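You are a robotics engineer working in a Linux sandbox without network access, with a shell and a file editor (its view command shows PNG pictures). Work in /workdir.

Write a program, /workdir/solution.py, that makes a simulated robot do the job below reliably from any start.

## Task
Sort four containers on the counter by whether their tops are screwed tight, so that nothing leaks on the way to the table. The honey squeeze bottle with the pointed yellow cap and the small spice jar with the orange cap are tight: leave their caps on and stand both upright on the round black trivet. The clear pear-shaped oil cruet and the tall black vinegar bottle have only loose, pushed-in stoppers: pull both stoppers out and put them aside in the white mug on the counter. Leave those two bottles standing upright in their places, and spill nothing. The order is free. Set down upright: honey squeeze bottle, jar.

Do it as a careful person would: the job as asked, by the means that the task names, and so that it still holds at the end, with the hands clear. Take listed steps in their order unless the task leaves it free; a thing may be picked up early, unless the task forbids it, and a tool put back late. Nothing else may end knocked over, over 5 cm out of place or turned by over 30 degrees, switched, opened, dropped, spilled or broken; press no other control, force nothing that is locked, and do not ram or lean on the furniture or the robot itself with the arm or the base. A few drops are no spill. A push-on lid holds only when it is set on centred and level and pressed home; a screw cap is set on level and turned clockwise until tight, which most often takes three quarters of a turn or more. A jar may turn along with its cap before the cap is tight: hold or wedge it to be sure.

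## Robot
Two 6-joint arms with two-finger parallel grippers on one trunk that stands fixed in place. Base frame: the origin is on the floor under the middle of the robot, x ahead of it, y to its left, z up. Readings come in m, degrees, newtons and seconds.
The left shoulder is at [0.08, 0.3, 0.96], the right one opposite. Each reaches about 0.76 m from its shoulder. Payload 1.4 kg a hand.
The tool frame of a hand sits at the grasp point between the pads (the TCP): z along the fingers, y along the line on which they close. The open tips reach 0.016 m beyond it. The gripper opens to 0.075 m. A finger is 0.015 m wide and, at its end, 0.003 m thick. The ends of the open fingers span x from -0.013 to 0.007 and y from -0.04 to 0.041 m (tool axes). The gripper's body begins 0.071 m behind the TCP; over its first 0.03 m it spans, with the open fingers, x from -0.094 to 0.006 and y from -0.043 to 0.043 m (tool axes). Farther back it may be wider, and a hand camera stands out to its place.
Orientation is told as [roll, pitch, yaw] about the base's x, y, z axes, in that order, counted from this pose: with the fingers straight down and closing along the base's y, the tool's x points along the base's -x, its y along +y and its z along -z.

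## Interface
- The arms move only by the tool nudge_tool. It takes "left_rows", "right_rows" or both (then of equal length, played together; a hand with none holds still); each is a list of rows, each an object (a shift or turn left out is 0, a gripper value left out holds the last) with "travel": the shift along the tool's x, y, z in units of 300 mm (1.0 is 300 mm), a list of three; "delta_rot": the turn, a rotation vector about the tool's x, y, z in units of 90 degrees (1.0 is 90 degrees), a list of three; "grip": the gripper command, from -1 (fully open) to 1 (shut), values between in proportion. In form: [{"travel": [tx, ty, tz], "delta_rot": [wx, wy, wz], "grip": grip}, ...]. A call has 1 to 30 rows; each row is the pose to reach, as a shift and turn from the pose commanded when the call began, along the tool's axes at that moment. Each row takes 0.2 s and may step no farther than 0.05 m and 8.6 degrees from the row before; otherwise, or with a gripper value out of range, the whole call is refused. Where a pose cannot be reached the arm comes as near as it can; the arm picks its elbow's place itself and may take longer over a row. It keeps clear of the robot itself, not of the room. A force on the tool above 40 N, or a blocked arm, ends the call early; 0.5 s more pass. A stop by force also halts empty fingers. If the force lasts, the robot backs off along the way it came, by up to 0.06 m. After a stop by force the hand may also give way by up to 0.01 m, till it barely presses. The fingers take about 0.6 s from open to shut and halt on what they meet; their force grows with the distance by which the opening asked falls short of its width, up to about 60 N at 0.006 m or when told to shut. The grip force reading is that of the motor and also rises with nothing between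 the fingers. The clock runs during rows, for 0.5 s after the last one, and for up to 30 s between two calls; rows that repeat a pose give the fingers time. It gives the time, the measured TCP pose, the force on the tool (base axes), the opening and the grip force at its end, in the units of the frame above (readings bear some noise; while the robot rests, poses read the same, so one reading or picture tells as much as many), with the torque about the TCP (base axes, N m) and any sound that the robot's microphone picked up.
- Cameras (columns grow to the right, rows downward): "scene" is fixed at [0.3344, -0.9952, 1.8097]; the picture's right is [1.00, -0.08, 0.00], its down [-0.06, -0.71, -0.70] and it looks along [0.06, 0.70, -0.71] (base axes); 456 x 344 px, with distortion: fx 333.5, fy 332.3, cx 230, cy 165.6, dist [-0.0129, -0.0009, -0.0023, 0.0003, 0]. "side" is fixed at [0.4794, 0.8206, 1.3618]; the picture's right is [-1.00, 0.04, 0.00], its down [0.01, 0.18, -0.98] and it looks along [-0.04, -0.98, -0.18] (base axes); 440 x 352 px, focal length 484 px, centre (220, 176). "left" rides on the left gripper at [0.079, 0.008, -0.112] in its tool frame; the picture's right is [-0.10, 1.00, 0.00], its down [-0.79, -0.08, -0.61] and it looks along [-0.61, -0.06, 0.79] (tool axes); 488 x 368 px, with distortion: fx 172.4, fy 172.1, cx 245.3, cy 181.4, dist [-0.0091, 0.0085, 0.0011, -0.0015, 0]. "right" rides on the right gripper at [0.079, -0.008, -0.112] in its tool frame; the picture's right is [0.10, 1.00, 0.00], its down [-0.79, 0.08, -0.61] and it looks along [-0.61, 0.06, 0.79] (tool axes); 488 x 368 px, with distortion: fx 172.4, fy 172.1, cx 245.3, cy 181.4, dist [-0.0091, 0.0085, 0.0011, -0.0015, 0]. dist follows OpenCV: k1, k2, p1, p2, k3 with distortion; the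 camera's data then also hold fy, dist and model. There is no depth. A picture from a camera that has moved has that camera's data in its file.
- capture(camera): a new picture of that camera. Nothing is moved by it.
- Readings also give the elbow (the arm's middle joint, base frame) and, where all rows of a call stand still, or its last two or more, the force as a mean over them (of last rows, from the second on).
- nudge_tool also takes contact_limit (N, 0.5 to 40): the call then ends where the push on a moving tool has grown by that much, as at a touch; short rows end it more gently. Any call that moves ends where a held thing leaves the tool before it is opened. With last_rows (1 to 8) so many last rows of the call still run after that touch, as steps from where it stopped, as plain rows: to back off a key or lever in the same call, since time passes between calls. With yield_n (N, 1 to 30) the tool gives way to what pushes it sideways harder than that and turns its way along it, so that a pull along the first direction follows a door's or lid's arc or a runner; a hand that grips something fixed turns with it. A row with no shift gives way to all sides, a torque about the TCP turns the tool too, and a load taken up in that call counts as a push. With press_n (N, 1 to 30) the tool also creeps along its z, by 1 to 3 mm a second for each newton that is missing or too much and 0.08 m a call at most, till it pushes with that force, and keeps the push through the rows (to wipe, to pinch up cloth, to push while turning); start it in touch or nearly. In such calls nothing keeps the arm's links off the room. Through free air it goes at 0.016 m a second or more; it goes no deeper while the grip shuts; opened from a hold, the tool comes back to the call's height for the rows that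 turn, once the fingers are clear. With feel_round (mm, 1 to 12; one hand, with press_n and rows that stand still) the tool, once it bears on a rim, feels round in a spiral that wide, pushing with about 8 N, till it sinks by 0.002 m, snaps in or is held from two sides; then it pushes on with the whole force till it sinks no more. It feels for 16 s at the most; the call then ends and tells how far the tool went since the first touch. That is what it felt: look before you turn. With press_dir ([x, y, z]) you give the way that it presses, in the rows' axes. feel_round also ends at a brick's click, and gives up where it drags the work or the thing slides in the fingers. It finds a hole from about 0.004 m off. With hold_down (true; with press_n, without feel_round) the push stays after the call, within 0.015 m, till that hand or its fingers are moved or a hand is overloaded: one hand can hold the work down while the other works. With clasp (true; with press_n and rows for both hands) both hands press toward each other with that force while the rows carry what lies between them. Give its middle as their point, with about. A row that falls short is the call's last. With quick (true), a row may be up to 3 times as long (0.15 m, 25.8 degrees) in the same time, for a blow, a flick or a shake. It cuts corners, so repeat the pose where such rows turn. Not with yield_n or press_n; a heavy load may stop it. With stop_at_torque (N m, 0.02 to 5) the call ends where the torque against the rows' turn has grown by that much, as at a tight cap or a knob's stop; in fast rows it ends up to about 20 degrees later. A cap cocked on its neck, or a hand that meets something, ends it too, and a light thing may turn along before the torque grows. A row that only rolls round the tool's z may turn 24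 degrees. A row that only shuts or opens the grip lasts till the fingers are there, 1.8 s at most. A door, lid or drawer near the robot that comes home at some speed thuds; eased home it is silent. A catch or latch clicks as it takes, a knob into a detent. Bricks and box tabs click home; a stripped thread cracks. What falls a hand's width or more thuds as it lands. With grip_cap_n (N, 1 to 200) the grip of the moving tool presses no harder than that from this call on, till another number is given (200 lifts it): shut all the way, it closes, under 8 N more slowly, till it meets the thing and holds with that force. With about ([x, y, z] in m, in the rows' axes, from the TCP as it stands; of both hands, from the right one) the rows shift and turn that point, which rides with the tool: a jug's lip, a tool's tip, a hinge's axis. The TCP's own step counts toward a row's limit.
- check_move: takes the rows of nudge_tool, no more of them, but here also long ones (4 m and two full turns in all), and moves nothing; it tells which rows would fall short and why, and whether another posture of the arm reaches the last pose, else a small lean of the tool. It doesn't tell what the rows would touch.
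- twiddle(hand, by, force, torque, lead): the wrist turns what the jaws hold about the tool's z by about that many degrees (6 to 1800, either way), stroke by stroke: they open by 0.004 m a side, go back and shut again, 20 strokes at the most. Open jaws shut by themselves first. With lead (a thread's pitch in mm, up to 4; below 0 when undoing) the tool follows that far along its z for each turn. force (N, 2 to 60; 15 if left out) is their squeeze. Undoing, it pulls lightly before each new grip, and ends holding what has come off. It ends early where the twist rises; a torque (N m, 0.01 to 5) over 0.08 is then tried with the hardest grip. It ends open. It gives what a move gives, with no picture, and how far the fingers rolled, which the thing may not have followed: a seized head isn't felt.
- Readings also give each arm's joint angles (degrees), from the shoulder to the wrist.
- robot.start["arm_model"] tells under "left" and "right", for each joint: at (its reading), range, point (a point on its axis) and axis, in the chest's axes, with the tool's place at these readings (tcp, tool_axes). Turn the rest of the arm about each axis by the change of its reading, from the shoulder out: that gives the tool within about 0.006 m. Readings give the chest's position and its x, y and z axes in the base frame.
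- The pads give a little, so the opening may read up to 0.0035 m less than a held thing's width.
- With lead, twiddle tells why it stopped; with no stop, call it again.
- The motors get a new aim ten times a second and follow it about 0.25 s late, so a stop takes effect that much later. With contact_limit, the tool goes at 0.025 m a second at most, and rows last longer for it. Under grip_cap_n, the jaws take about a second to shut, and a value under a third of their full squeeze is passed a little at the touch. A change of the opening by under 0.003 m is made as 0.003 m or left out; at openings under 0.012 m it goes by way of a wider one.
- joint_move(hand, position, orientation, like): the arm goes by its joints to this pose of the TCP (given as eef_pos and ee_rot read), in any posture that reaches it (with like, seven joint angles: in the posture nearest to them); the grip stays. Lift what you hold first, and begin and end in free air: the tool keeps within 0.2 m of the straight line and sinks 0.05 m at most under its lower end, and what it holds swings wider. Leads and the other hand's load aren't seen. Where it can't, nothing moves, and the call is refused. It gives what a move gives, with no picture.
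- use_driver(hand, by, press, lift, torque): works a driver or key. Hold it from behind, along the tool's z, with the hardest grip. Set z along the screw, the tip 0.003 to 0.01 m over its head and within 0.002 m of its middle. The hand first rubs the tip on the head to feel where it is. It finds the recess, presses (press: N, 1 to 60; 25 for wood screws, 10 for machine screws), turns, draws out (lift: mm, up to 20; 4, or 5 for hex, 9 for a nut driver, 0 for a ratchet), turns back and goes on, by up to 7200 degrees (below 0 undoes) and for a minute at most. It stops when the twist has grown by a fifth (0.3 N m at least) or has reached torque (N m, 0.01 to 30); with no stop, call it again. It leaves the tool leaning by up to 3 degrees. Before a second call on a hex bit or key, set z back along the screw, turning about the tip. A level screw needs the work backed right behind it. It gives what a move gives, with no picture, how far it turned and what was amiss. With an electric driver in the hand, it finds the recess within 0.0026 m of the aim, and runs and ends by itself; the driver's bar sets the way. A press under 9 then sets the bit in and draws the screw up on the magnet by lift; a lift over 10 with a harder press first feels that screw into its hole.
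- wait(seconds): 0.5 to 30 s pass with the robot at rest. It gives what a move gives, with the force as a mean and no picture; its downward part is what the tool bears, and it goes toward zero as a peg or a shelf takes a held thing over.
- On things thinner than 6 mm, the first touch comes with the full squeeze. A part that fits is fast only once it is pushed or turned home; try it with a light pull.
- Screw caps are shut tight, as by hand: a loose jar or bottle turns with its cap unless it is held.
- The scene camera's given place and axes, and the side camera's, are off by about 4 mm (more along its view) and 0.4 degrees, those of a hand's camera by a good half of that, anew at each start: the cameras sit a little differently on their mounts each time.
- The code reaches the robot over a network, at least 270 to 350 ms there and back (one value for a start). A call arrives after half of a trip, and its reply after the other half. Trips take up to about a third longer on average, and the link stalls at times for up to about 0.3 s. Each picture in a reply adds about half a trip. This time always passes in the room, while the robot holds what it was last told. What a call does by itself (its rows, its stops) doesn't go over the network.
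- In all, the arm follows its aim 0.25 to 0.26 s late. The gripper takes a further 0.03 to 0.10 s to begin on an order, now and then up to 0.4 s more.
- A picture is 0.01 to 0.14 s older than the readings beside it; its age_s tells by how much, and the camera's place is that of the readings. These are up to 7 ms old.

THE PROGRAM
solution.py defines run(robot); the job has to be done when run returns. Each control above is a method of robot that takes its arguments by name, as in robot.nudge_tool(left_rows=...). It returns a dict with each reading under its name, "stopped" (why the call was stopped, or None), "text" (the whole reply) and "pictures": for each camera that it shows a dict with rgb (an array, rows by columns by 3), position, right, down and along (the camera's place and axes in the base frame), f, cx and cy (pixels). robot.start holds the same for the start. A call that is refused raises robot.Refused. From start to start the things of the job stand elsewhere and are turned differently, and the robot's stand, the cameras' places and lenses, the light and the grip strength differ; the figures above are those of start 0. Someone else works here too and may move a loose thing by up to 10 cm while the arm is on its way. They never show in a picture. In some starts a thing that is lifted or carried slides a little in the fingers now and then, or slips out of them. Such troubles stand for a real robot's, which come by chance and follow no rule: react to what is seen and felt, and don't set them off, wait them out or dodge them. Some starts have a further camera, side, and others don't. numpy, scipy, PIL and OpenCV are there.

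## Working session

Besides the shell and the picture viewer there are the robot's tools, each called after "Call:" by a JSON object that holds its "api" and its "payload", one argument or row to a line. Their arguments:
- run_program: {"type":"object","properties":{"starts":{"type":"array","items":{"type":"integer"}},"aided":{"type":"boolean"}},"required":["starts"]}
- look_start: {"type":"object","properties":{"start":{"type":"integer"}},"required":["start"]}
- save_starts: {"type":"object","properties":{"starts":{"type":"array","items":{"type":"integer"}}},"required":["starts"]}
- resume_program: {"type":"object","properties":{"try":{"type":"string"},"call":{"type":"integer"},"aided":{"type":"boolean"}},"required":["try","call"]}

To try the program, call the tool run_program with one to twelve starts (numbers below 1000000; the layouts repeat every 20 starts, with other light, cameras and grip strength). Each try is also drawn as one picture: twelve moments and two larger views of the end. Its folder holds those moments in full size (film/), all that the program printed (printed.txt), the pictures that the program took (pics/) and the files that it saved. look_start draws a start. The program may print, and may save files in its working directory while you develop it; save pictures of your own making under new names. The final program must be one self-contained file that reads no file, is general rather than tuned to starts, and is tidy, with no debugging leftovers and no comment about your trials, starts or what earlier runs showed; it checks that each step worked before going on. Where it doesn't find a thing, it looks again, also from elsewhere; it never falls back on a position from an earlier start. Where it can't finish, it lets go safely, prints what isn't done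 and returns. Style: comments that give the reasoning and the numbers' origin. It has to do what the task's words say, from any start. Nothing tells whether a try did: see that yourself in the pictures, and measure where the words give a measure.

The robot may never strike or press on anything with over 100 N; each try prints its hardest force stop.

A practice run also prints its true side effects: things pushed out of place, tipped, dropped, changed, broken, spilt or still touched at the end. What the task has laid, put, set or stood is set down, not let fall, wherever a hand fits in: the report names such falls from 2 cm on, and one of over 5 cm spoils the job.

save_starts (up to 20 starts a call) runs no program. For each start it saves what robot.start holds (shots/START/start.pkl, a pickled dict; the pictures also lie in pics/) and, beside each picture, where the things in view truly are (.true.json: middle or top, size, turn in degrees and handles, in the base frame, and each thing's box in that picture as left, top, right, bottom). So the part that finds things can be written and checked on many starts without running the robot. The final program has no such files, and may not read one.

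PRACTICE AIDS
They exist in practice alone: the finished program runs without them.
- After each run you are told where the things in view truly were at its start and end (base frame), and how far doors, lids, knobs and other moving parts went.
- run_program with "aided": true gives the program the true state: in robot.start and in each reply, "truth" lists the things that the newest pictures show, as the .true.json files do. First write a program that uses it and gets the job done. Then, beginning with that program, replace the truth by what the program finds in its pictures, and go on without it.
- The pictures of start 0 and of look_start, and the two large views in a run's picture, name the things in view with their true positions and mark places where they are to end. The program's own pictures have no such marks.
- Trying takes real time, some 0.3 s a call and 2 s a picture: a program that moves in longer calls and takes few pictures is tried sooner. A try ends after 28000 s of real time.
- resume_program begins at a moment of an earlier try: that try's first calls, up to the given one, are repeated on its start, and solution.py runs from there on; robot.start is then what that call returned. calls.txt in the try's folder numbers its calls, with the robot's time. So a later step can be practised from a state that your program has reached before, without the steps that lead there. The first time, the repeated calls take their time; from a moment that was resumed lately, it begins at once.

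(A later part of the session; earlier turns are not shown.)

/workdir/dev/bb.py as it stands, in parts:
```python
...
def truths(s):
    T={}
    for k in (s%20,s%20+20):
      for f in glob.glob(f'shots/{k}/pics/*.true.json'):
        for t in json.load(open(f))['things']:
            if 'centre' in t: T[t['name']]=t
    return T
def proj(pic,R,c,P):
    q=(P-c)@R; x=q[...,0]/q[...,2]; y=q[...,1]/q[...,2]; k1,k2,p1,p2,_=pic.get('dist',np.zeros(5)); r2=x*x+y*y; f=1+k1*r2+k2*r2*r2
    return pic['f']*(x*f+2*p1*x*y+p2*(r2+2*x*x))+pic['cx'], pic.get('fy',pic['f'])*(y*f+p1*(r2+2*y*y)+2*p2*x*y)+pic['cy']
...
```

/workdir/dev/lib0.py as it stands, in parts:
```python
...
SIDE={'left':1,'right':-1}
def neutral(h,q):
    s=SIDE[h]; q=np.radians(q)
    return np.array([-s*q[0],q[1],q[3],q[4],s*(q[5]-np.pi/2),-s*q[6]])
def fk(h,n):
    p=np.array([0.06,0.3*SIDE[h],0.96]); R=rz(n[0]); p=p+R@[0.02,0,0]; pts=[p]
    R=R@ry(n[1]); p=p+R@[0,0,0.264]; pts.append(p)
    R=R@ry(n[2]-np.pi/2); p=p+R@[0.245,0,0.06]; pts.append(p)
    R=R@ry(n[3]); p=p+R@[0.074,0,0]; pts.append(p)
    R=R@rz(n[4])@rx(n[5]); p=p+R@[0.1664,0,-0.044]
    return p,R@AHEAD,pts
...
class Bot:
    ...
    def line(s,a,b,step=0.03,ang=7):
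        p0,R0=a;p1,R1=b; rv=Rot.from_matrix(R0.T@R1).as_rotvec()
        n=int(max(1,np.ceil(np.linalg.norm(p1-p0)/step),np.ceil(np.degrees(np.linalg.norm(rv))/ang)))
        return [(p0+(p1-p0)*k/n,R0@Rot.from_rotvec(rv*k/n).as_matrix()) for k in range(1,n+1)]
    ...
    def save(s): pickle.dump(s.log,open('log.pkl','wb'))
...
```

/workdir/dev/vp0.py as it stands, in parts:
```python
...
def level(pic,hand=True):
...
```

View /workdir/dev/z.png

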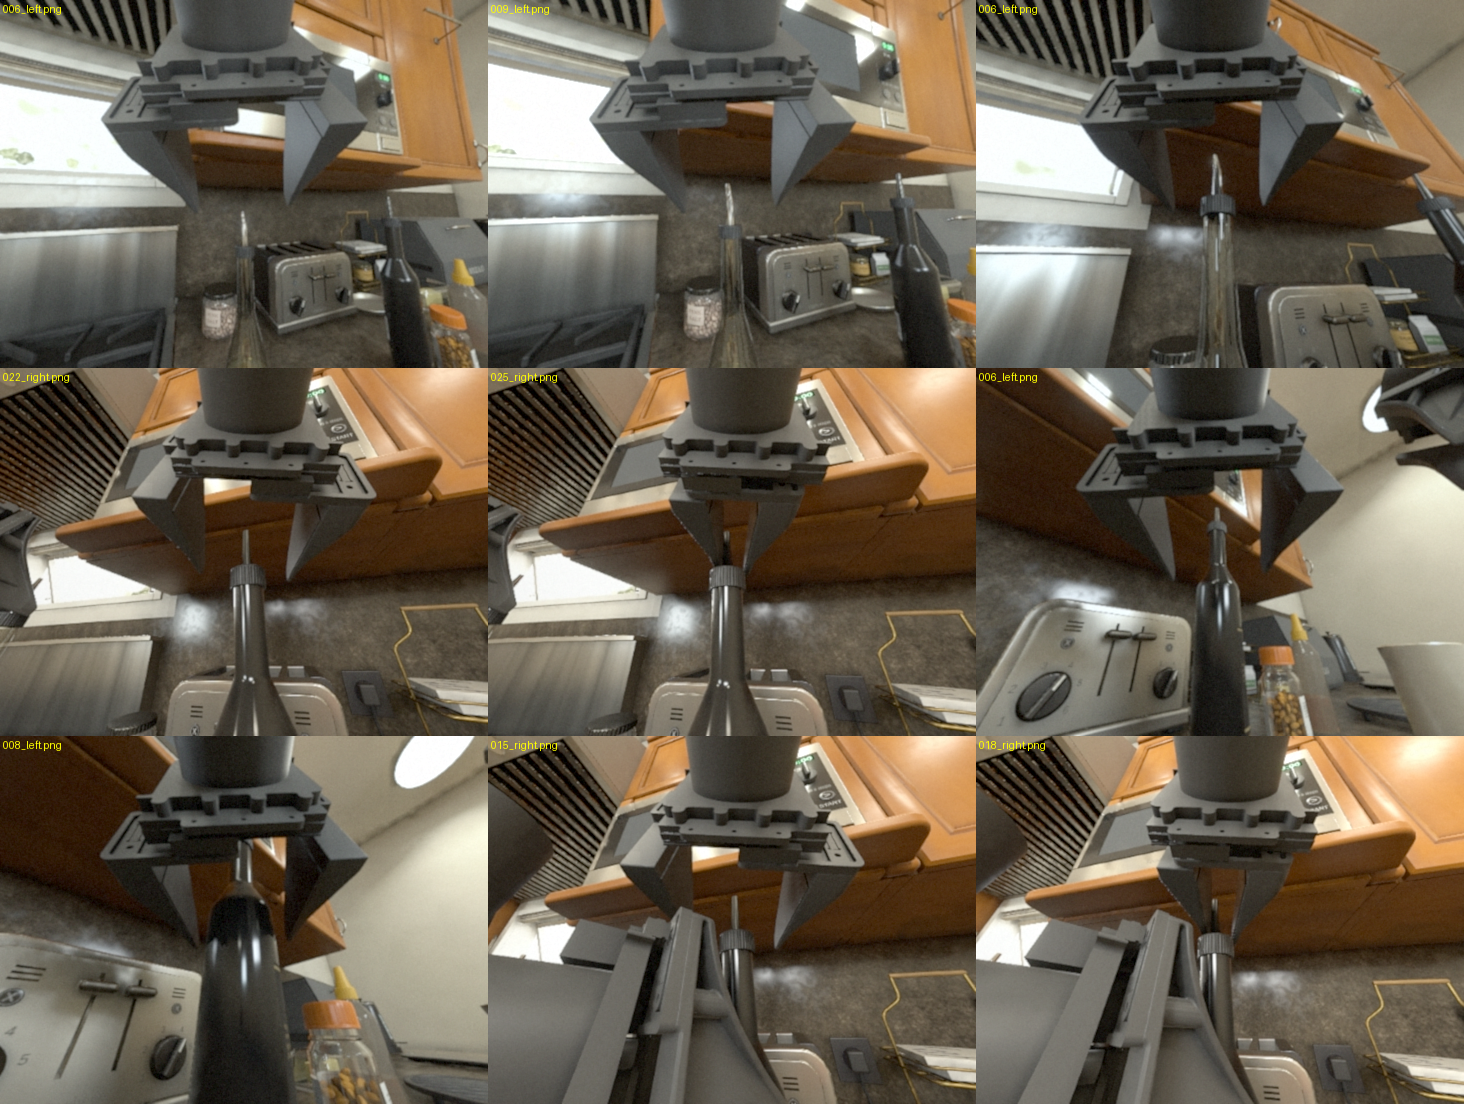

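```bash
cd /workdir; cat > dev/vis0.py <<'E'
import sys; sys.path.insert(0,'dev')
from bb import *
MM=1e-3
SH={
 'olive oil cruet':dict(prof=[[(22,0),(28,10),(35,25),(38,42),(35.5,60),(30.5,80),(22,110),(14,140),(11.5,155),(11.5,224)],[(13,224),(13,238)],[(3.5,238),(3.5,275)]],rings=[(22,0,'f'),(13,224,'f'),(13,238,'t')]),
 'balsamic vinegar bottle':dict(prof=[[(24.5,0),(24.5,162),(20,175),(10.5,195),(10.5,252)],[(13.8,252),(13.8,268)],[(3.5,268),(3.5,300)]],rings=[(24.5,0,'f'),(13.8,252,'f'),(13.8,268,'t')]),
 'honey bottle':dict(prof=[[(24.5,0),(24.5,97),(12,121)],[(13.5,121),(13.5,137)],[(10,137),(6,169)]],rings=[(24.5,0,'f'),(13.5,121,'f'),(6,169,'t')]),
 'turmeric jar':dict(prof=[[(21.5,0),(21.5,78)],[(19.5,85),(19.5,103)]],rings=[(21.5,0,'f'),(19.5,85,'f'),(19.5,103,'t')]),
 'white mug':dict(prof=[[(39,0),(34,85),(35.5,102)]],rings=[(39,0,'f'),(35.5,102,'t')]),
 'trivet':dict(prof=[],rings=[(90,0,'f'),(90,18,'t')]),
}
def foot(T,n):
    xy=np.array(T[n]['centre'][:2])
    if n=='white mug': a=np.radians(T[n]['yaw']); xy=xy+0.017*np.array([np.cos(a),np.sin(a)])
    return np.r_[xy,0.93]
def outline(sh,rel,step=0.005):
    """rel: camera relative to foot. returns points, tangents"""
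    D=np.hypot(*rel[:2]); ph=np.arctan2(rel[1],rel[0]); P=[];T=[]
    for pr in sh['prof']:
        pr=np.array(pr)*MM
        for (r0,z0),(r1,z1) in zip(pr,pr[1:]):
            n=max(2,int(round((z1-z0)/step))); t=(np.arange(n)+.5)/n; r=r0+(r1-r0)*t; z=z0+(z1-z0)*t; k=(r1-r0)/(z1-z0)
            c=(r-k*(z-rel[2]))/D; ok=abs(c)<0.95
            for s in (-1,1):
                a=ph+s*np.arccos(c[ok]); P.append(np.c_[r[ok]*np.cos(a),r[ok]*np.sin(a),z[ok]]); T.append(np.c_[k*np.cos(a),k*np.sin(a),np.ones(ok.sum())])
    for r,z,kind in sh['rings']:
        r*=MM; z*=MM; n=max(3,int(round(2.4*r/step))); a=np.linspace(-1.2,1.2,n)+ph
        if kind=='t' and rel[2]>z: a=a+np.pi
        P.append(np.c_[r*np.cos(a),r*np.sin(a),np.full(n,z)]); T.append(np.c_[-np.sin(a),np.cos(a),np.zeros(n)])
    return np.concatenate(P),np.concatenate(T)
def feats(rgb):
    x=cv2.GaussianBlur(rgb.astype(np.float32),(0,0),0.6)+12
    l=np.log(x); C=np.stack([l.mean(2),(l[...,0]-l[...,1])*1.0,(l[...,1]-l[...,2])*0.8],2)
    gx=cv2.Scharr(C,-1,1,0)/32; gy=cv2.Scharr(C,-1,0,1)/32
    xx=(gx*gx).sum(2); yy=(gy*gy).sum(2); xy=(gx*gy).sum(2); m=np.sqrt(xx+yy)
    top=cv2.dilate(m,np.ones((5,5)))
    w=1/(m+1e-6)/(0.5*m+0.5*top+0.04)
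    return np.stack([(xx-yy)*w,2*xy*w],2)
def handmask(shape):
    v,u=np.mgrid[:shape[0],:shape[1]]
    return ~((abs(u-245)<140)&(v>158)&((v<320)|(abs(u-245)<70)))
def escore(pic,F,R,c,P,T,shift):
    """shift: (G,3) offsets of the object"""
    u,v=proj(pic,R,c,P+shift.mean(0)); u2,v2=proj(pic,R,c,P+shift.mean(0)+1e-3*T); a=2*np.arctan2(u2-u,-(v2-v))
    u,v=proj(pic,R,c,P[None]+shift[:,None])
    s=cv2.remap(F,u.astype(np.float32),v.astype(np.float32),cv2.INTER_LINEAR)
    return s[...,0]*np.cos(a)+s[...,1]*np.sin(a)
def draw(pic,R,c,feet,sc=3,flip=False):
    im=cv2.resize((255*(pic['rgb']/255.)**0.65).astype(np.uint8),None,fx=sc,fy=sc,interpolation=cv2.INTER_CUBIC)
    for n,f in feet.items():
        P,T=outline(SH[n],c-f); 
        if ((f-c)@R)[2]<0.02: continue
        u,v=proj(pic,R,c,P+f)
        for a,b in zip(u,v):
            if abs(a)<2000 and abs(b)<2000: cv2.circle(im,(int(round((a+.5)*sc-.5)),int(round((b+.5)*sc-.5))),1,(0,255,0),-1)
    return im[::-1,::-1] if flip else im
def campos(pic,R,c,feet,hand):
    F=feats(pic['rgb'])
    if hand: F=F*handmask(F.shape)[...,None]
    d=np.zeros(3)
    for span,st in ((0.024,0.002),(0.003,0.0005)):
        g=np.arange(-span,span+1e-6,st); G=np.stack(np.meshgrid(g,g,g,indexing='ij'),-1).reshape(-1,3)+d
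        S=np.zeros(len(G))
        for n,f in feet.items():
            if ((f-c)@R)[2]<0.05: continue
            P,T=outline(SH[n],c-f,0.007)
            S+=escore(pic,F,R,c,P+f,T,-G).sum(1)
        d=G[S.argmax()]
    return d,S.max()
if __name__=='__main__':
    res=[]
    for s in (3,11,13,17,2,5):
        T=truths(s); feet={n:foot(T,n) for n in SH}
        for r in pickle.load(open(f'runs/011_start{s}/log.pkl','rb')):
            if 'time' in r: last=r
            for cam,pic in r.get('pictures',{}).items():
                if r is last and cam not in SIDE: continue
                Q,sg,N=level(pic,cam in SIDE); R=Q@np.array([pic['right'],pic['down'],pic['along']]).T; c=np.array(pic['position'])
                d,sc=campos(pic,R,c,feet,cam in SIDE)
                q=neutral(cam,last[cam+'_joint angles']) if cam in SIDE else None
                res.append(dict(s=s,cam=cam,Q=Q,d=d,sc=sc,q=q,c=c,R=R,pic=pic,last=last))
                if cam in SIDE:
                    tcp=np.array(last[cam+'_eef_pos']); dt=c+d+Q@(tcp-c)-tcp
                    print(s,cam.ljust(6),'dcam',np.round(d*1000,1),'dtcp',np.round(dt*1000,1),round(sc),np.round(np.degrees(q)))
                else: print(s,cam.ljust(6),'dcam',np.round(d*1000,1),round(sc))
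    pickle.dump(res,open('dev/cal.pkl','wb'))
E
time python dev/vis0.py
```

```text
3 right  dcam [ 8.  8. -2.] dtcp [ 5.3  9.8 -3.8] 63 [-36.   1.  91.  87.  -1. -36.]
3 left   dcam [ -7.   4. -12.] dtcp [ 1.5  3.4 -5.5] 45 [-0.  5. 88. 88.  0.  0.]
3 left   dcam [-10.   -3.    5.5] dtcp [-9.5 -2.1 16.8] 114 [  0. -35.  86.  80.   0.  -0.]
3 left   dcam [ -8. -11.   4.] dtcp [ -6.5 -11.1  13. ] 161 [-35. -25.  80.  80.  -0.   0.]
3 left   dcam [-2.5 -9.  10. ] dtcp [-4.2 -7.9 15.8] 114 [-50. -25. 118.  20.  44.  -0.]
3 left   dcam [-12.   -4.5  10.5] dtcp [-12.7  -4.4  19.5] 142 [-20. -32.  80.  70. -20.  50.]
3 left   dcam [-5.5  2.  -0.5] dtcp [-3.3  2.7 10.7] 72 [ 10. -35. 100.  75.  -0.   0.]
3 left   dcam [-7.5 -4.5  6.5] dtcp [-7.1 -3.3 17.8] 115 [  1. -35.  86.  79.  -1.   0.]
3 right  dcam [ 0.   6.5 -5. ] dtcp [ -0.8   2.9 -12.4] 174 [ -1. -35.  85.  81.   0.  -0.]
3 right  dcam [-2.5  1.  -3.5] dtcp [ -1.7  -3.  -12.5] 118 [ 34. -25.  80.  80.   0.   0.]
3 right  dcam [  5.   -2.5 -12. ] dtcp [  6.8  -2.7 -18. ] 103 [ 50. -25. 117.  21. -44.   0.]
3 right  dcam [ -8.   -6.5 -12.5] dtcp [ -6.4  -7.2 -15.1] 101 [ 20. -32.  80.  70.  20. -50.]
3 right  dcam [ 4.   8.  -4.5] dtcp [  1.6   5.7 -12.1] 125 [-10. -35. 100.  74.   0.  -0.]
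3 right  dcam [ 2.   5.5 -6. ] dtcp [  1.1   1.9 -14. ] 183 [ -1. -35.  85.  80.  -0.   0.]
3 scene  dcam [ 3.5 -3.  -4.5] 193
3 side   dcam [5.5 6.  3.5] 172
11 right  dcam [3.  5.5 0.5] dtcp [ 0.6  3.8 -1.3] 23 [ 0. 27. 93. 60. -1. -0.]
11 left   dcam [-1.   1.5 11.5] dtcp [ 9.  -0.4 19.6] 26 [ 0. 26. 91. 63.  0.  0.]
11 left   dcam [-10.5  -1.    9.5] dtcp [-10.2  -2.4  23.9] 157 [  1. -35.  85.  80.  -1.   1.]
11 left   dcam [ -5.5 -14.    4.5] dtcp [ -5.3 -16.4  17. ] 164 [-34. -25.  80.  80.  -0.   1.]
11 left   dcam [-11.  -11.   11.5] dtcp [-14.  -11.1  19.6] 170 [-50. -25. 117.  20.  44.  -0.]
11 left   dcam [-8.  -7.  18.5] dtcp [-10.   -7.5  26.7] 120 [-20. -32.  81.  69. -20.  50.]
11 left   dcam [-4.  -3.5  1.5] dtcp [-1.3 -4.8 15.1] 82 [ 10. -35. 100.  74.  -0.   1.]
11 left   dcam [-13.  -1.   9.] dtcp [-12.8  -2.2  23.5] 154 [  1. -35.  85.  80.  -1.   1.]
11 right  dcam [-10.   2.  -1.] dtcp [-10.2   0.3  -3.8] 163 [ -0. -35.  85.  80.   0.  -0.]
11 right  dcam [-9.5 -3.  -2.5] dtcp [-8.9 -5.  -6.5] 125 [ 35. -25.  80.  80.  -0.   0.]
11 right  dcam [-1.5 -3.  -9. ] dtcp [ -0.9  -2.4 -11.7] 147 [ 50. -25. 118.  21. -45.   0.]
11 right  dcam [-8.  -8.  -6.5] dtcp [-6.9 -8.5 -9.5] 124 [ 20. -32.  81.  69.  20. -50.]
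11 right  dcam [-6.  4. -2.] dtcp [-6.9  3.3 -5.3] 78 [-10. -35. 100.  75.  -0.  -0.]
11 right  dcam [-11.5   3.5   0. ] dtcp [-11.7   1.1  -2.8] 163 [ -1. -35.  86.  79.   0.  -0.]
11 scene  dcam [ 2. -3. -1.] 194
11 side   dcam [ 0. 16.  7.] 149
13 right  dcam [18.5 24.  20. ] dtcp [14.8 31.4 18.2] 7 [  0.   8. 118.  53.  -1.  -0.]
13 left   dcam [-19.5   2.    0.5] dtcp [-13.1   6.7   5. ] 13 [ -0.   8. 118.  55.   0.   0.]
13 left   dcam [-7. -1.  1.] dtcp [-6.5  2.8  9.1] 191 [  0. -35.  85.  79.  -0.   0.]
13 left   dcam [-6.5 -7.  -1.5] dtcp [-3.  -4.2  5.8] 193 [-35. -25.  81.  80.   0.   0.]
13 left   dcam [-6.5 -6.   2. ] dtcp [-7.5 -1.   8.7] 148 [-50. -25. 117.  21.  45.  -0.]
13 left   dcam [-8.  -1.   6.5] dtcp [-4.4  0.9 12. ] 46 [-21. -32.  81.  69. -19.  50.]
13 left   dcam [-6.  1. -3.] dtcp [-4.9  4.6  4.1] 90 [ 10. -35. 100.  74.  -0.  -0.]
13 left   dcam [-9.  -0.5  1. ] dtcp [-8.5  4.   9.2] 183 [  1. -35.  85.  80.  -1.   1.]
13 right  dcam [ -8. -11.  -4.] dtcp [-8.9 -4.3 -6.5] 139 [  0. -35.  86.  80.   0.  -0.]
13 right  dcam [ 3.5 -7.5 -4. ] dtcp [-1.2 -3.2 -8.5] 82 [ 35. -25.  80.  80.  -0.   0.]
13 right  dcam [  1.  -10.5  -0.5] dtcp [ 0.4 -3.2 -6.1] 114 [ 50. -25. 117.  21. -45.   0.]
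13 right  dcam [ 9.5 -1.   5.5] dtcp [ 4.7  0.5 -6.2] 129 [ 20. -32.  80.  70.  20. -50.]
13 right  dcam [-9.  -9.5 -4. ] dtcp [-9.4 -2.  -7.5] 130 [-10. -35. 100.  74.   0.  -0.]
13 right  dcam [ -7.  -10.   -2.5] dtcp [-8.  -2.8 -5.3] 136 [ -1. -35.  85.  80.   1.  -1.]
13 scene  dcam [ -1. -19.  13.] 173
13 side   dcam [ 2.5 -2.5 -1. ] 157
17 right  dcam [-10.5 -14.5  24.5] dtcp [-10.3 -10.9  24.9] 15 [-0. 27. 93. 60. -0. -0.]
17 left   dcam [3.  0.5 7. ] dtcp [-4.1 -0.9  2.3] 17 [ 0. 27. 93. 60. -0.  0.]
17 left   dcam [-7.   2.  -0.5] dtcp [-7.9  0.2 -8.7] 106 [ -1. -35.  85.  79.   1.  -0.]
17 left   dcam [ 1.5  7.  -2. ] dtcp [ -1.    6.9 -11.5] 100 [-35. -25.  80.  80.   0.  -0.]
17 left   dcam [ 3.5 10.  -4.5] dtcp [  4.6   5.3 -13.2] 160 [-50. -25. 118.  21.  44.  -0.]
17 left   dcam [  5.   5. -10.] dtcp [  3.    4.3 -18.2] 129 [-21. -32.  81.  69. -19.  49.]
17 left   dcam [-4.5  0.  -4.5] dtcp [ -6.2  -3.2 -11.9] 62 [  9. -35. 100.  75.   0.   0.]
17 left   dcam [-2.5  2.   0.5] dtcp [-3.6  0.1 -8.3] 100 [ -1. -35.  85.  80.   1.  -0.]
17 right  dcam [-4.  2. -1.] dtcp [-4.   4.3  0.3] 158 [ -1. -35.  86.  79.   0.  -0.]
17 right  dcam [-2.   1.  -4.5] dtcp [-3.6  2.9 -4.8] 118 [ 35. -25.  80.  80.   0.   0.]
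17 right  dcam [ 1.5 -2.  -3. ] dtcp [ 0.8  1.6 -4.4] 129 [ 50. -25. 117.  21. -45.   0.]
17 right  dcam [-1.5  0.5 -3. ] dtcp [-4.8  1.9 -2.4] 108 [ 21. -32.  81.  69.  19. -50.]
17 right  dcam [ 1.  1. -3.] dtcp [ 1.3  3.6 -2.8] 97 [ -9. -35. 100.  75.  -0.   0.]
17 right  dcam [-4.   0.5 -0.5] dtcp [-4.1  2.8  0.8] 154 [ -0. -35.  86.  79.   1.  -0.]
17 scene  dcam [-1.   1.  -0.5] 175
17 side   dcam [-1.  1.  1.] 176
2 right  dcam [ -3. -11.  -2.] dtcp [ 0.3 -5.4  1. ] 44 [  0.   8. 118.  54.   0.  -0.]
2 left   dcam [ 6.5  6.5 -4.5] dtcp [ 4.2  2.  -5.7] 31 [ -0.   8. 118.  54.  -0.   0.]
2 left   dcam [1.  5.  0.5] dtcp [ 0.5  0.7 -2.1] 149 [  0. -35.  86.  79.  -0.   0.]
2 left   dcam [ 7.   3.  -3.5] dtcp [ 4.1  0.4 -7.1] 154 [-35. -26.  81.  80.  -0.   0.]
2 left   dcam [ 9.   8.  -2.5] dtcp [ 8.3  2.  -6.2] 154 [-50. -25. 117.  21.  44.  -0.]
2 left   dcam [ 4.5 -2.5  0.5] dtcp [ 0.2 -4.3 -2.7] 33 [-20. -32.  81.  69. -19.  50.]
2 left   dcam [ 6.5  5.5 -2.5] dtcp [ 6.2  0.7 -5.5] 55 [ 10. -35.  99.  75.  -0.   0.]
2 left   dcam [3. 6. 0.] dtcp [ 2.5  2.2 -3. ] 144 [  1. -35.  86.  80.  -0.   0.]
2 right  dcam [-14.5 -12.    5. ] dtcp [-14.6  -6.1  10.2] 148 [ -1. -35.  85.  80.   1.  -1.]
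2 right  dcam [-7.  -6.5  1.5] dtcp [-9.8 -2.   5.8] 102 [ 36. -25.  80.  80.  -0.   0.]
2 right  dcam [-11.   -4.5   4. ] dtcp [-13.1   0.1   6.1] 144 [ 50. -25. 117.  20. -45.   1.]
2 right  dcam [-4.5 -4.  10.5] dtcp [-8.  -2.6  8.8] 175 [ 21. -32.  81.  69.  19. -50.]
2 right  dcam [-12.5  -8.5   1.5] dtcp [-11.1  -3.1   5.7] 119 [ -9. -35. 100.  74.  -0.  -0.]
2 right  dcam [-13. -10.   4.] dtcp [-13.2  -4.4   9.2] 148 [ -0. -35.  85.  80.   0.  -0.]
2 scene  dcam [-4.  -8.5 12. ] 206
2 side   dcam [-4.  -3.5  0.5] 177
5 right  dcam [3.  0.5 0.5] dtcp [-1.6  1.4 -2.6] 60 [-36.   1.  91.  88.   0. -36.]
5 left   dcam [ 2.5  0.5 -0.5] dtcp [4.1 4.4 0.5] 63 [-0.  5. 87. 88.  0.  0.]
5 left   dcam [-3.5  2.   3.5] dtcp [-3.1  5.8  6.1] 130 [  1. -35.  85.  81.  -1.   1.]
5 left   dcam [0.5 1.5 4. ] dtcp [3.1 4.6 5.5] 155 [-34. -25.  80.  80.  -0.   0.]
5 left   dcam [-1.5 -0.5  3.5] dtcp [-1.4  2.9  6.1] 146 [-50. -25. 117.  21.  44.  -0.]
5 left   dcam [-3.  0.  7.] dtcp [0.5 1.6 5.7] 117 [-21. -32.  80.  70. -19.  49.]
5 left   dcam [0.5 2.  4. ] dtcp [0.3 5.  4.6] 83 [ 10. -35. 100.  74.  -0.   0.]
5 left   dcam [-4.   2.5  3.5] dtcp [-3.6  6.5  6.1] 129 [ -1. -35.  86.  79.   1.  -0.]
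5 right  dcam [-4.  -1.5 -3.5] dtcp [-4.1 -3.4 -5.4] 171 [  0. -35.  85.  81.  -0.   0.]
5 right  dcam [ 1. -6. -3.] dtcp [ 1.6 -7.8 -6.5] 127 [ 36. -25.  81.  80.  -1.   1.]
5 right  dcam [-2.5 -3.5 -3.5] dtcp [-1.4 -5.4 -5.5] 136 [ 50. -25. 118.  20. -45.   0.]
5 right  dcam [ 2.5 -5.  -6. ] dtcp [  4.1  -5.8 -10.9] 147 [ 20. -32.  80.  70.  20. -50.]
5 right  dcam [ 0.   0.5 -4. ] dtcp [-1.  -0.5 -7.2] 74 [-10. -35. 100.  74.   1.  -0.]
5 right  dcam [-3.  -2.5 -4. ] dtcp [-3.1 -4.6 -6.2] 172 [ -0. -35.  85.  80.   0.   0.]
5 scene  dcam [-1.5 -3.5  3. ] 194
5 side   dcam [ 3.5 -6.   3.5] 164
real	0m49.415s
user	0m40.840s
sys	0m7.948s
```

```bash
cd /workdir; cat > dev/cal1.py <<'E'
exec(open('dev/lib0.py').read())
from scipy.optimize import least_squares
res=pickle.load(open('dev/cal.pkl','rb'))
for s in (3,11,13,17,2,5):
  for h in SIDE:
    O=[r for r in res if r['s']==s and r['cam']==h]
    def f(x):
        out=[]
        for r in O:
            p0,R0,_=fk(h,r['q']); p,R,_=fk(h,r['q']+np.radians(x[:6]))
            cl=R0.T@(r['c']-p0); Q=R@Rot.from_rotvec(np.radians(x[9:12])).as_matrix()@R0.T
            w=1/2.5 if r['sc']>40 else 0
            out+=[(p+R@(cl+x[6:9]*1e-3)-r['c']-r['d'])*1000*w,np.degrees(Rot.from_matrix(Q@r['Q'].T).as_rotvec())/0.25]
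        return np.r_[np.concatenate(out),x[:6]/5,x[6:9]/2,x[9:12]/0.25]
    x=least_squares(f,np.zeros(12)).x; e=f(x)[:-12].reshape(-1,2,3)
    print(s,h.ljust(5),np.round(x[:6],1),np.round(x[6:9],1),np.round(x[9:],2),'rms mm',np.round(2.5*np.sqrt((e[:,0]**2).mean(0)),1),'deg',np.round(.25*np.sqrt((e[:,1]**2).mean(0)),2))
    for q in ([0,5,87,88,0,0],[0,45,45,0,0,0]):
        q=np.radians(q); print('          dtcp',np.round((fk(h,q+np.radians(x[:6]))[0]-fk(h,q)[0])*1000,1),end='')
    print()
E
python dev/cal1.py
```

```text
3 left  [ 1.  -2.6  0.3 -1.8 -1.5 -0.6] [-2.1 -2.1  0. ] [-0.1  -0.23  0.07] rms mm [3.9 6.2 6.1] deg [0.29 0.41 0.24]
          dtcp [ 3.  -0.7  8.1]          dtcp [-8.8  6.6 34.9]
3 right [-1.3  1.1  1.   1.8  1.6  2.6] [-1.6 -0.2  0.2] [-0.16 -0.37  0.02] rms mm [5.4 4.2 2. ] deg [0.39 0.19 0.16]
          dtcp [-9.6  1.5 -5.7]          dtcp [  1.7  -8.7 -28.5]
11 left  [-0.4 -2.2 -0.6 -2.3  0.7  2.2] [-1.1 -7.9 -3.6] [-0.55 -0.54  0.27] rms mm [5.  6.9 3.8] deg [0.48 0.4  0.17]
          dtcp [8.8 1.9 9.7]          dtcp [-7.6 -1.3 40.5]
11 right [-0.8 -0.3  0.4  1.7 -0.1  0. ] [ 2.3  2.8 -1. ] [-0.15 -0.4  -0.1 ] rms mm [1.9 1.4 1.9] deg [0.41 0.16 0.2 ]
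          dtcp [-8.9 -3.6  1.2]          dtcp [-2.4 -9.9 -7.2]
13 left  [-0.5 -2.1  0.8 -1.8  1.8 -0.9] [ 0.4 -1.8 -1.5] [-0.24 -0.11  0.06] rms mm [2.5 4.1 2.1] deg [0.25 0.18 0.16]
          dtcp [2.2 2.5 4.4]          dtcp [-6.4 -1.4 25.4]
13 right [-0.  -0.3  0.7  0.9 -1.8 -7.4] [1.3 5.9 1.5] [-0.11 -0.35 -0.22] rms mm [3.4 3.5 1.6] deg [0.48 0.28 0.14]
          dtcp [ -5.9 -11.1  -0.2]          dtcp [ -1.9 -11.4  -5.4]
17 left  [ 0.2  1.2 -0.2  2.7  0.1  1.9] [ 1.6 -0.6  1.7] [ 0.07 -0.17  0.03] rms mm [2.4 2.1 2.4] deg [0.3  0.24 0.19]
          dtcp [-9.3  2.6 -1.5]          dtcp [  1.4   4.4 -23.8]
17 right [-1.4 -0.4  0.6  0.1  2.5 -0.3] [0.1 0.9 0. ] [-0.27 -0.3  -0.03] rms mm [1.6 1.  1.4] deg [0.37 0.22 0.14]
          dtcp [-3.   1.2 -0.2]          dtcp [-1.6 -9.8 -0.7]
2 left  [ 1.   1.3 -0.3  0.9 -1.6  2.3] [0.  1.1 1.8] [ 0.13 -0.53 -0.03] rms mm [2.4 0.7 1.1] deg [0.33 0.22 0.15]
          dtcp [-1.   1.5 -3.2]          dtcp [  3.5   9.7 -16. ]
2 right [ 0.7 -2.3  0.9 -0.6 -1.3 -4.7] [ 0.2  2.3 -3. ] [ 0.06 -0.24 -0.09] rms mm [3.4 4.2 3.9] deg [0.31 0.15 0.13]
          dtcp [-3.2 -4.5  5.6]          dtcp [-7.9  0.9 22.1]
5 left  [-0.8 -0.1 -0.6  0.1  3.1  0.4] [-0.9 -1.  -0.3] [-0.05 -0.2   0.03] rms mm [1.7 1.3 1.6] deg [0.13 0.25 0.16]
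          dtcp [1.6 5.7 3. ]          dtcp [-0.8 -0.6  6. ]
5 right [ 0.4 -0.   1.1  0.3 -2.2 -1. ] [ 0.5  1.2 -0.1] [-0.05 -0.14 -0.04] rms mm [2.7 1.9 1.2] deg [0.17 0.24 0.21]
          dtcp [-4.7 -5.3 -3.2]          dtcp [-0.3 -1.8 -9.6]
```

```bash
cd /workdir; cat > dev/cal1.py <<'E'
exec(open('dev/lib0.py').read())
from scipy.optimize import least_squares
import sys
res=pickle.load(open('dev/cal.pkl','rb'))
def run(sb,st,sr,verbose=False):
 E=[]
 for s in (3,11,13,17,2,5):
  for h in SIDE:
    O=[r for r in res if r['s']==s and r['cam']==h]
    def f(x):
        out=[]
        for r in O:
            p0,R0,_=fk(h,r['q']); p,R,_=fk(h,r['q']+np.radians(x[:6]))
            B=Rot.from_rotvec(np.radians(x[15:18])).as_matrix(); b=np.array([0.06,0.3*SIDE[h],0.96]); p=b+B@(p-b); R=B@R
            cl=R0.T@(r['c']-p0); Q=R@Rot.from_rotvec(np.radians(x[9:12])).as_matrix()@R0.T
            w=1/2. if r['sc']>40 else 0
            out+=[(p+R@(cl+x[6:9]*1e-3)+x[12:15]*1e-3-r['c']-r['d'])*1000*w,np.degrees(Rot.from_matrix(Q@r['Q'].T).as_rotvec())/0.25]
        return np.r_[np.concatenate(out),x[:6]/5,x[6:9]/st,x[9:12]/0.25,x[12:15]/sb,x[15:18]/sr]
    x=least_squares(f,np.zeros(18)).x; e=f(x)[:-18].reshape(-1,2,3); E.append(e)
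    if verbose: print(s,h.ljust(5),np.round(x[:6],1),np.round(x[6:9],1),np.round(x[9:12],2),np.round(x[12:15],1),np.round(x[15:],1),'rms mm',np.round(2.*np.sqrt((e[:,0]**2).mean(0)),1),'deg',np.round(.25*np.sqrt((e[:,1]**2).mean(0)),2))
 e=np.concatenate(E); print(sb,st,sr,np.round(2.*np.sqrt((e[:,0]**2).mean(0)),1),np.round(.25*np.sqrt((e[:,1]**2).mean(0)),2))
 return np.array(E)
run(.01,2,.01);run(.01,20,.01);run(.01,2,3);run(20,2,3,True);E=run(20,2,.01,True)
print(np.round(E.mean(0)*np.array([2,.25])[:,None],2).reshape(7,6))
E
python dev/cal1.py
```

```text
0.01 2 0.01 [3.2 3.6 2.8] [0.35 0.26 0.18]
0.01 20 0.01 [3.1 3.6 2.8] [0.34 0.26 0.18]
0.01 2 3 [2.8 2.7 2.7] [0.26 0.26 0.21]
3 left  [ 1.1  1.5 -3.6 -2.1 -2.2 -0.5] [-0.9  0.7  2.6] [-0.09 -0.18 -0.03] [-21.5   1.4  -5.5] [0.5 0.  0.4] rms mm [1.5 1.6 2.4] deg [0.26 0.31 0.3 ]
3 right [-0.3  1.  -0.3  4.   1.5  3.7] [-1.3  2.1 -1.2] [ 0.05 -0.04 -0.06] [14.6 -6.6 -7.3] [-0.2 -1.3 -0.1] rms mm [1.5 2.  1.9] deg [0.16 0.13 0.15]
11 left  [ 0.2  0.  -0.8 -4.2  0.3  2.7] [ 0.6  0.  -0.7] [-0.41 -0.49  0.01] [-19.   -8.3   1.7] [ 0.2 -0.3  0.1] rms mm [2.6 2.  2. ] deg [0.42 0.36 0.2 ]
11 right [-0.3  0.8 -0.7  2.6  0.2  0.7] [ 2.9  2.2 -2.4] [-0.01 -0.1  -0.08] [ 5.3 -2.9 -4.2] [-0.3 -1.3 -0.1] rms mm [1.3 1.3 1.9] deg [0.08 0.13 0.18]
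13 left  [-0.2  0.1 -0.5 -2.4  1.6 -0.7] [1.1 1.4 0.6] [-0.2  -0.03 -0.05] [-11.6  -1.9  -1.7] [ 0.1 -0.4 -0.1] rms mm [1.2 0.8 1.1] deg [0.19 0.17 0.15]
13 right [ 0.   1.1 -0.6  1.8 -1.6 -7.3] [ 3.  -1.   0.3] [-0.15 -0.09  0.01] [ 1.6  7.8 -5.9] [-0.1 -1.4  0. ] rms mm [1.5 0.3 0.9] deg [0.11 0.25 0.19]
17 left  [-0.   0.3 -0.1  3.8 -0.2  1.4] [ 1.8  0.1 -0.5] [-0.05  0.02  0.  ] [10.9  0.9 -2. ] [ 0.4 -0.6 -0. ] rms mm [1.7 0.7 2.6] deg [0.13 0.21 0.18]
17 right [-0.8  0.8 -0.5  0.8  2.7  0.2] [ 0.2 -0.2 -0.5] [-0.15 -0.04  0.01] [ 2.5 -2.2 -4. ] [-0.3 -1.2 -0.3] rms mm [1.4 0.6 1.3] deg [0.07 0.2  0.12]
2 left  [ 0.4  1.5 -0.8  2.  -1.7  1.6] [-0.3  0.5  0.5] [-0.   -0.24 -0.01] [ 9.1  3.5 -3.8] [ 0.2 -1.3  0.1] rms mm [1.7 0.7 1.4] deg [0.07 0.11 0.12]
2 right [ 0.4  1.  -1.9 -0.5 -1.1 -4.8] [ 1.6  0.1 -1.7] [ 0.06 -0.14 -0.02] [-12.3   0.2  -5.2] [ 0.  -0.7  0.2] rms mm [1.3 1.3 2. ] deg [0.12 0.15 0.16]
5 left  [-0.5  0.6 -1.5  0.4  3.   0.5] [-1.1  0.7 -0.4] [-0.04 -0.17 -0.02] [-2.  -1.6 -2.7] [ 0.  -0.2 -0.2] rms mm [1.3 1.  1.3] deg [0.08 0.26 0.17]
5 right [ 0.4  0.1 -0.3  1.6 -2.3 -1.1] [ 0.5  0.1 -1.9] [-0.03 -0.11 -0.01] [ 5.1  2.5 -6.2] [ 0.2 -0.2  0.1] rms mm [1.7 0.8 1. ] deg [0.13 0.27 0.2 ]
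20 2 3 [1.6 1.2 1.7] [0.18 0.23 0.18]
3 left  [ 1.5  1.5 -3.3 -2.2 -1.8 -0.2] [-1.1  0.5  2.6] [-0.01 -0.28 -0.02] [-21.5  -1.4  -5.1] [ 0. -0.  0.] rms mm [1.5 1.8 2.2] deg [0.28 0.4  0.26]
3 right [-1.1  0.7 -0.9  4.1  1.6  2.9] [-2.   2.8 -1.9] [-0.1  -0.35 -0.08] [10.4 -3.8 -9. ] [-0. -0. -0.] rms mm [1.7 1.8 2. ] deg [0.4  0.2  0.15]
11 left  [ 0.3 -0.1 -0.8 -4.3  0.4  2.9] [ 0.4 -0.1 -0.5] [-0.35 -0.59  0.01] [-20.4  -9.7   1.9] [ 0. -0.  0.] rms mm [2.7 2.  1.9] deg [0.44 0.37 0.18]
11 right [-0.8  0.4 -1.   2.4 -0.1  0. ] [ 2.4  2.7 -2. ] [-0.16 -0.41 -0.1 ] [-0.1  0.  -4.4] [-0. -0. -0.] rms mm [1.6 1.1 2. ] deg [0.41 0.16 0.2 ]
13 left  [-0.1 -0.  -0.6 -2.5  1.6 -0.5] [1.  1.3 0.8] [-0.16 -0.13 -0.04] [-13.3  -2.6  -1.9] [ 0. -0. -0.] rms mm [1.2 0.8 1.1] deg [0.25 0.15 0.15]
13 right [-0.4  0.8 -1.1  1.6 -1.7 -7.9] [ 2.4 -0.6  0.8] [-0.23 -0.4  -0.  ] [-4.1  9.7 -6.6] [-0. -0. -0.] rms mm [1.6 0.4 0.9] deg [0.44 0.27 0.15]
17 left  [0.1 0.1 0.1 3.6 0.2 1.8] [ 1.5 -0.3 -0.2] [ 0.06 -0.17  0.02] [ 8.6 -2.  -1.4] [ 0. -0.  0.] rms mm [1.6 0.6 2.4] deg [0.29 0.25 0.19]
17 right [-1.5  0.5 -0.7  0.6  2.6 -0.4] [-0.3  0.3 -0.1] [-0.28 -0.31 -0.01] [-2.4  0.3 -4.1] [-0. -0. -0.] rms mm [1.5 0.6 1.3] deg [0.37 0.22 0.14]
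2 left  [ 1.   1.3 -1.3  1.9 -1.6  2.2] [-0.4 -0.2  0.7] [ 0.12 -0.53  0.01] [ 4.   1.5 -4.3] [ 0. -0.  0.] rms mm [1.8 0.9 1.3] deg [0.33 0.22 0.14]
2 right [ 0.4  0.7 -2.2 -0.5 -1.1 -5. ] [ 1.4  0.2 -1.8] [ 0.03 -0.29 -0.02] [-14.3   1.   -5.6] [-0. -0.  0.] rms mm [1.3 1.2 1.9] deg [0.28 0.15 0.15]
5 left  [-0.7  0.5 -1.5  0.4  3.   0.6] [-1.1  0.6 -0.4] [-0.03 -0.21 -0.02] [-2.5 -1.9 -2.6] [ 0. -0. -0.] rms mm [1.4 0.9 1.2] deg [0.11 0.25 0.16]
5 right [ 0.4  0.1 -0.4  1.6 -2.2 -1.1] [ 0.4  0.1 -1.9] [-0.05 -0.14 -0.01] [ 4.4  1.9 -6.7] [ 0. -0.  0.] rms mm [1.7 0.8 1. ] deg [0.16 0.24 0.21]
20 2 0.01 [1.7 1.2 1.7] [0.33 0.25 0.18]
[[-0.34 -0.12  0.52 -0.08  0.06 -0.01]
 [ 1.89  0.11 -1.38 -0.04  0.34 -0.  ]
 [ 0.26  0.42  0.09  0.1  -0.03 -0.02]
 [-0.78 -0.45  1.06 -0.02 -0.06  0.1 ]
 [-0.5   0.33 -0.44  0.16 -0.08 -0.02]
 [-1.7  -0.3   1.71 -0.12  0.06  0.04]
 [ 1.21  0.01 -1.51 -0.05  0.26 -0.04]]
```

```bash
cd /workdir
python - <<'E'
import sys; sys.path.insert(0,'dev')
from vis0 import *
ref=truths(0); 
fixed=[n for n in ref if n not in SH and 'stopper' not in n and 'cap' not in n]
off={}
for s in range(20):
    T=truths(s); o=[np.array(T[n]['centre'])-ref[n]['centre'] for n in fixed if n in T]
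    off[s]=np.median(o,0); d=pickle.load(open(f'shots/{s}/start.pkl','rb'))
    F=np.array([foot(T,n) for n in SH])-off[s]
    print(s,np.round(off[s],3),len(o),'hands',d['left_eef_pos'][::2],d['right_eef_pos'][::2],'x',np.round(F[:,0],2),'y',np.round(F[:,1],2))
pickle.dump(off,open('dev/off.pkl','wb'))
A={}
for s in range(20):
    for n,t in truths(s).items():
        if n not in SH and 'stopper' not in n and 'cap' not in n and 'size' in t: A[n]=(np.round(np.array(t['centre'])-off[s],3),t['size'],t['yaw'])
for n in A: print(n,*A[n])
E
```

```text
0 [0. 0. 0.] 5 hands [0.306, 1.0333] [0.2376, 1.0339] x [0.57 0.56 0.56 0.54 0.42 0.48] y [ 0.11 -0.18 -0.39 -0.25 -0.36 -0.57]
1 [0.1  0.35 0.  ] 1 hands [0.306, 0.8849] [0.3068, 0.8846] x [0.41 0.47 0.56 0.59 0.39 0.47] y [ 0.05 -0.14 -0.41 -0.27 -0.28 -0.58]
2 [0.1  0.45 0.  ] 1 hands [0.307, 0.8845] [0.3057, 0.8842] x [0.5  0.56 0.61 0.59 0.42 0.52] y [-0.03 -0.18 -0.34 -0.26 -0.32 -0.5 ]
3 [0.   0.15 0.  ] 4 hands [0.3031, 1.0331] [0.2381, 1.0351] x [0.57 0.52 0.58 0.57 0.41 0.48] y [ 0.12 -0.1  -0.42 -0.3  -0.37 -0.62]
4 [0.   0.05 0.  ] 4 hands [0.3062, 1.0335] [0.237, 1.0349] x [0.42 0.45 0.55 0.59 0.41 0.49] y [ 0.12 -0.09 -0.35 -0.12 -0.24 -0.58]
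5 nan 0 hands [0.306, 1.0333] [0.2379, 1.0345] x [nan nan nan nan nan nan] y [nan nan nan nan nan nan]
6 [0.05 0.1  0.  ] 3 hands [0.2996, 0.8846] [0.3051, 0.8843] x [0.44 0.43 0.59 0.61 0.46 0.45] y [ 0.02 -0.09 -0.36 -0.25 -0.29 -0.54]
7 [0.05 0.2  0.  ] 3 hands [0.3068, 0.8849] [0.3063, 0.8845] x [0.48 0.53 0.54 0.62 0.41 0.48] y [ 0.06 -0.11 -0.33 -0.18 -0.38 -0.59]
8 [0.1  0.15 0.  ] 3 hands [0.3074, 0.8851] [0.3061, 0.8842] x [0.55 0.55 0.59 0.48 0.46 0.47] y [ 0.08 -0.1  -0.33 -0.34 -0.13 -0.52]
9 [0.1  0.35 0.  ] 1 hands [0.3077, 0.8843] [0.3058, 0.8842] x [0.53 0.53 0.6  0.62 0.46 0.44] y [-0.01 -0.13 -0.34 -0.26 -0.25 -0.56]
10 [0.05 0.   0.  ] 4 hands [0.2992, 0.8854] [0.3082, 0.885] x [0.45 0.52 0.54 0.62 0.45 0.46] y [ 0.12 -0.09 -0.34 -0.3  -0.27 -0.49]
11 [0.15 0.2  0.  ] 2 hands [0.3973, 0.8982] [0.398, 0.8842] x [0.47 0.52 0.61 0.6  0.4  0.5 ] y [ 0.15 -0.14 -0.34 -0.24 -0.32 -0.53]
12 [0.05 0.1  0.  ] 2 hands [0.2983, 0.8847] [0.3063, 0.8845] x [0.57 0.52 0.56 0.54 0.45 0.48] y [ 0.15 -0.04 -0.36 -0.29 -0.3  -0.56]
13 [0.1  0.35 0.  ] 1 hands [0.3039, 0.8873] [0.3072, 0.8844] x [0.4  0.57 0.51 0.55 0.42 0.47] y [ 0.02 -0.05 -0.26 -0.13 -0.13 -0.6 ]
14 [0.05 0.2  0.  ] 3 hands [0.3076, 0.8841] [0.2987, 0.8743] x [0.53 0.49 0.57 0.58 0.44 0.43] y [ 0.16 -0.09 -0.5  -0.2  -0.2  -0.48]
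15 [0.1  0.15 0.  ] 3 hands [0.3064, 0.8857] [0.3079, 0.885] x [0.52 0.54 0.5  0.59 0.4  0.49] y [-0.01 -0.13 -0.29 -0.27 -0.15 -0.55]
16 [0.1  0.15 0.  ] 3 hands [0.3062, 0.8847] [0.3058, 0.8839] x [0.49 0.42 0.55 0.5  0.44 0.46] y [ 0.16 -0.08 -0.32 -0.21 -0.33 -0.55]
17 [0.15 0.2  0.  ] 2 hands [0.3993, 0.8856] [0.3974, 0.8844] x [0.49 0.43 0.59 0.61 0.47 0.51] y [ 0.08 -0.04 -0.28 -0.18 -0.32 -0.5 ]
18 [0.1  0.35 0.  ] 1 hands [0.306, 0.8852] [0.308, 0.8846] x [0.47 0.49 0.55 0.52 0.42 0.46] y [ 0.02 -0.14 -0.34 -0.22 -0.28 -0.64]
19 [0.05 0.05 0.  ] 3 hands [0.3, 0.8852] [0.3062, 0.8845] x [0.57 0.55 0.6  0.52 0.4  0.51] y [ 0.15 -0.07 -0.32 -0.23 -0.18 -0.56]
right burner grate [0.65  0.401 0.917] [0.334, 0.54, 0.05] -90.0
kitchen scale [ 0.53  -1.05   0.939] [0.17, 0.22, 0.018] -90.0
glass butter dish [ 0.685 -0.51   0.936] [0.158, 0.092, 0.012] -96.0
butter [ 0.685 -0.507  0.95 ] [0.062, 0.032, 0.03] -96.0
butter dish cover [ 0.685 -0.51   0.961] [0.13, 0.07, 0.053] -96.0
numpy/_core/fromnumeric.py:3860: RuntimeWarning: Mean of empty slice.
  return _methods._mean(a, axis=axis, dtype=dtype,
numpy/_core/_methods.py:144: RuntimeWarning: invalid value encountered in scalar divide
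  ret = ret.dtype.type(ret / rcount)
```

```bash
cd /workdir; python - <<'E'
import sys; sys.path.insert(0,'dev')
from vis0 import *
res=pickle.load(open('dev/cal.pkl','rb')); off=pickle.load(open('dev/off.pkl','rb'))
out=[]
for s,k in ((3,14),(3,12),(11,12),(11,14)):
    r=[r for r in res if r['s']==s][k]; pic=r['pic']
    X,Y=np.meshgrid(np.arange(0.9,0.2,-0.002),np.arange(0.3,-0.85,-0.002),indexing='ij')
    P=np.stack([X,Y,0*X+0.93],-1)+off[s]
    u,v=proj(pic,r['R'],r['c']+r['d'],P); im=cv2.remap(pic['rgb'],u.astype(np.float32),v.astype(np.float32),cv2.INTER_CUBIC)
    im=Image.fromarray((255*(im/255.)**0.7).astype(np.uint8)); D=ImageDraw.Draw(im)
    for x in np.arange(0.25,0.9,0.05): D.line([(0,(0.9-x)/.002),(15,(0.9-x)/.002)],fill=(0,255,0)); D.text((17,(0.9-x)/.002-5),f'{x:.2f}',fill=(0,255,0)); D.line([(280,(0.9-x)/.002),(290,(0.9-x)/.002)],fill=(0,255,0))
    out.append(np.array(im)); print(r['cam'],r['c'])
Image.fromarray(np.vstack([np.hstack(out[:2]),np.hstack(out[2:])])).save('dev/z.png')
E
```

```text
scene [0.2244 0.6258 1.8223]
right [ 0.1121 -0.3175  1.1572]
right [ 0.1122 -0.3168  1.1569]
scene [0.1205 0.3929 1.9213]
```

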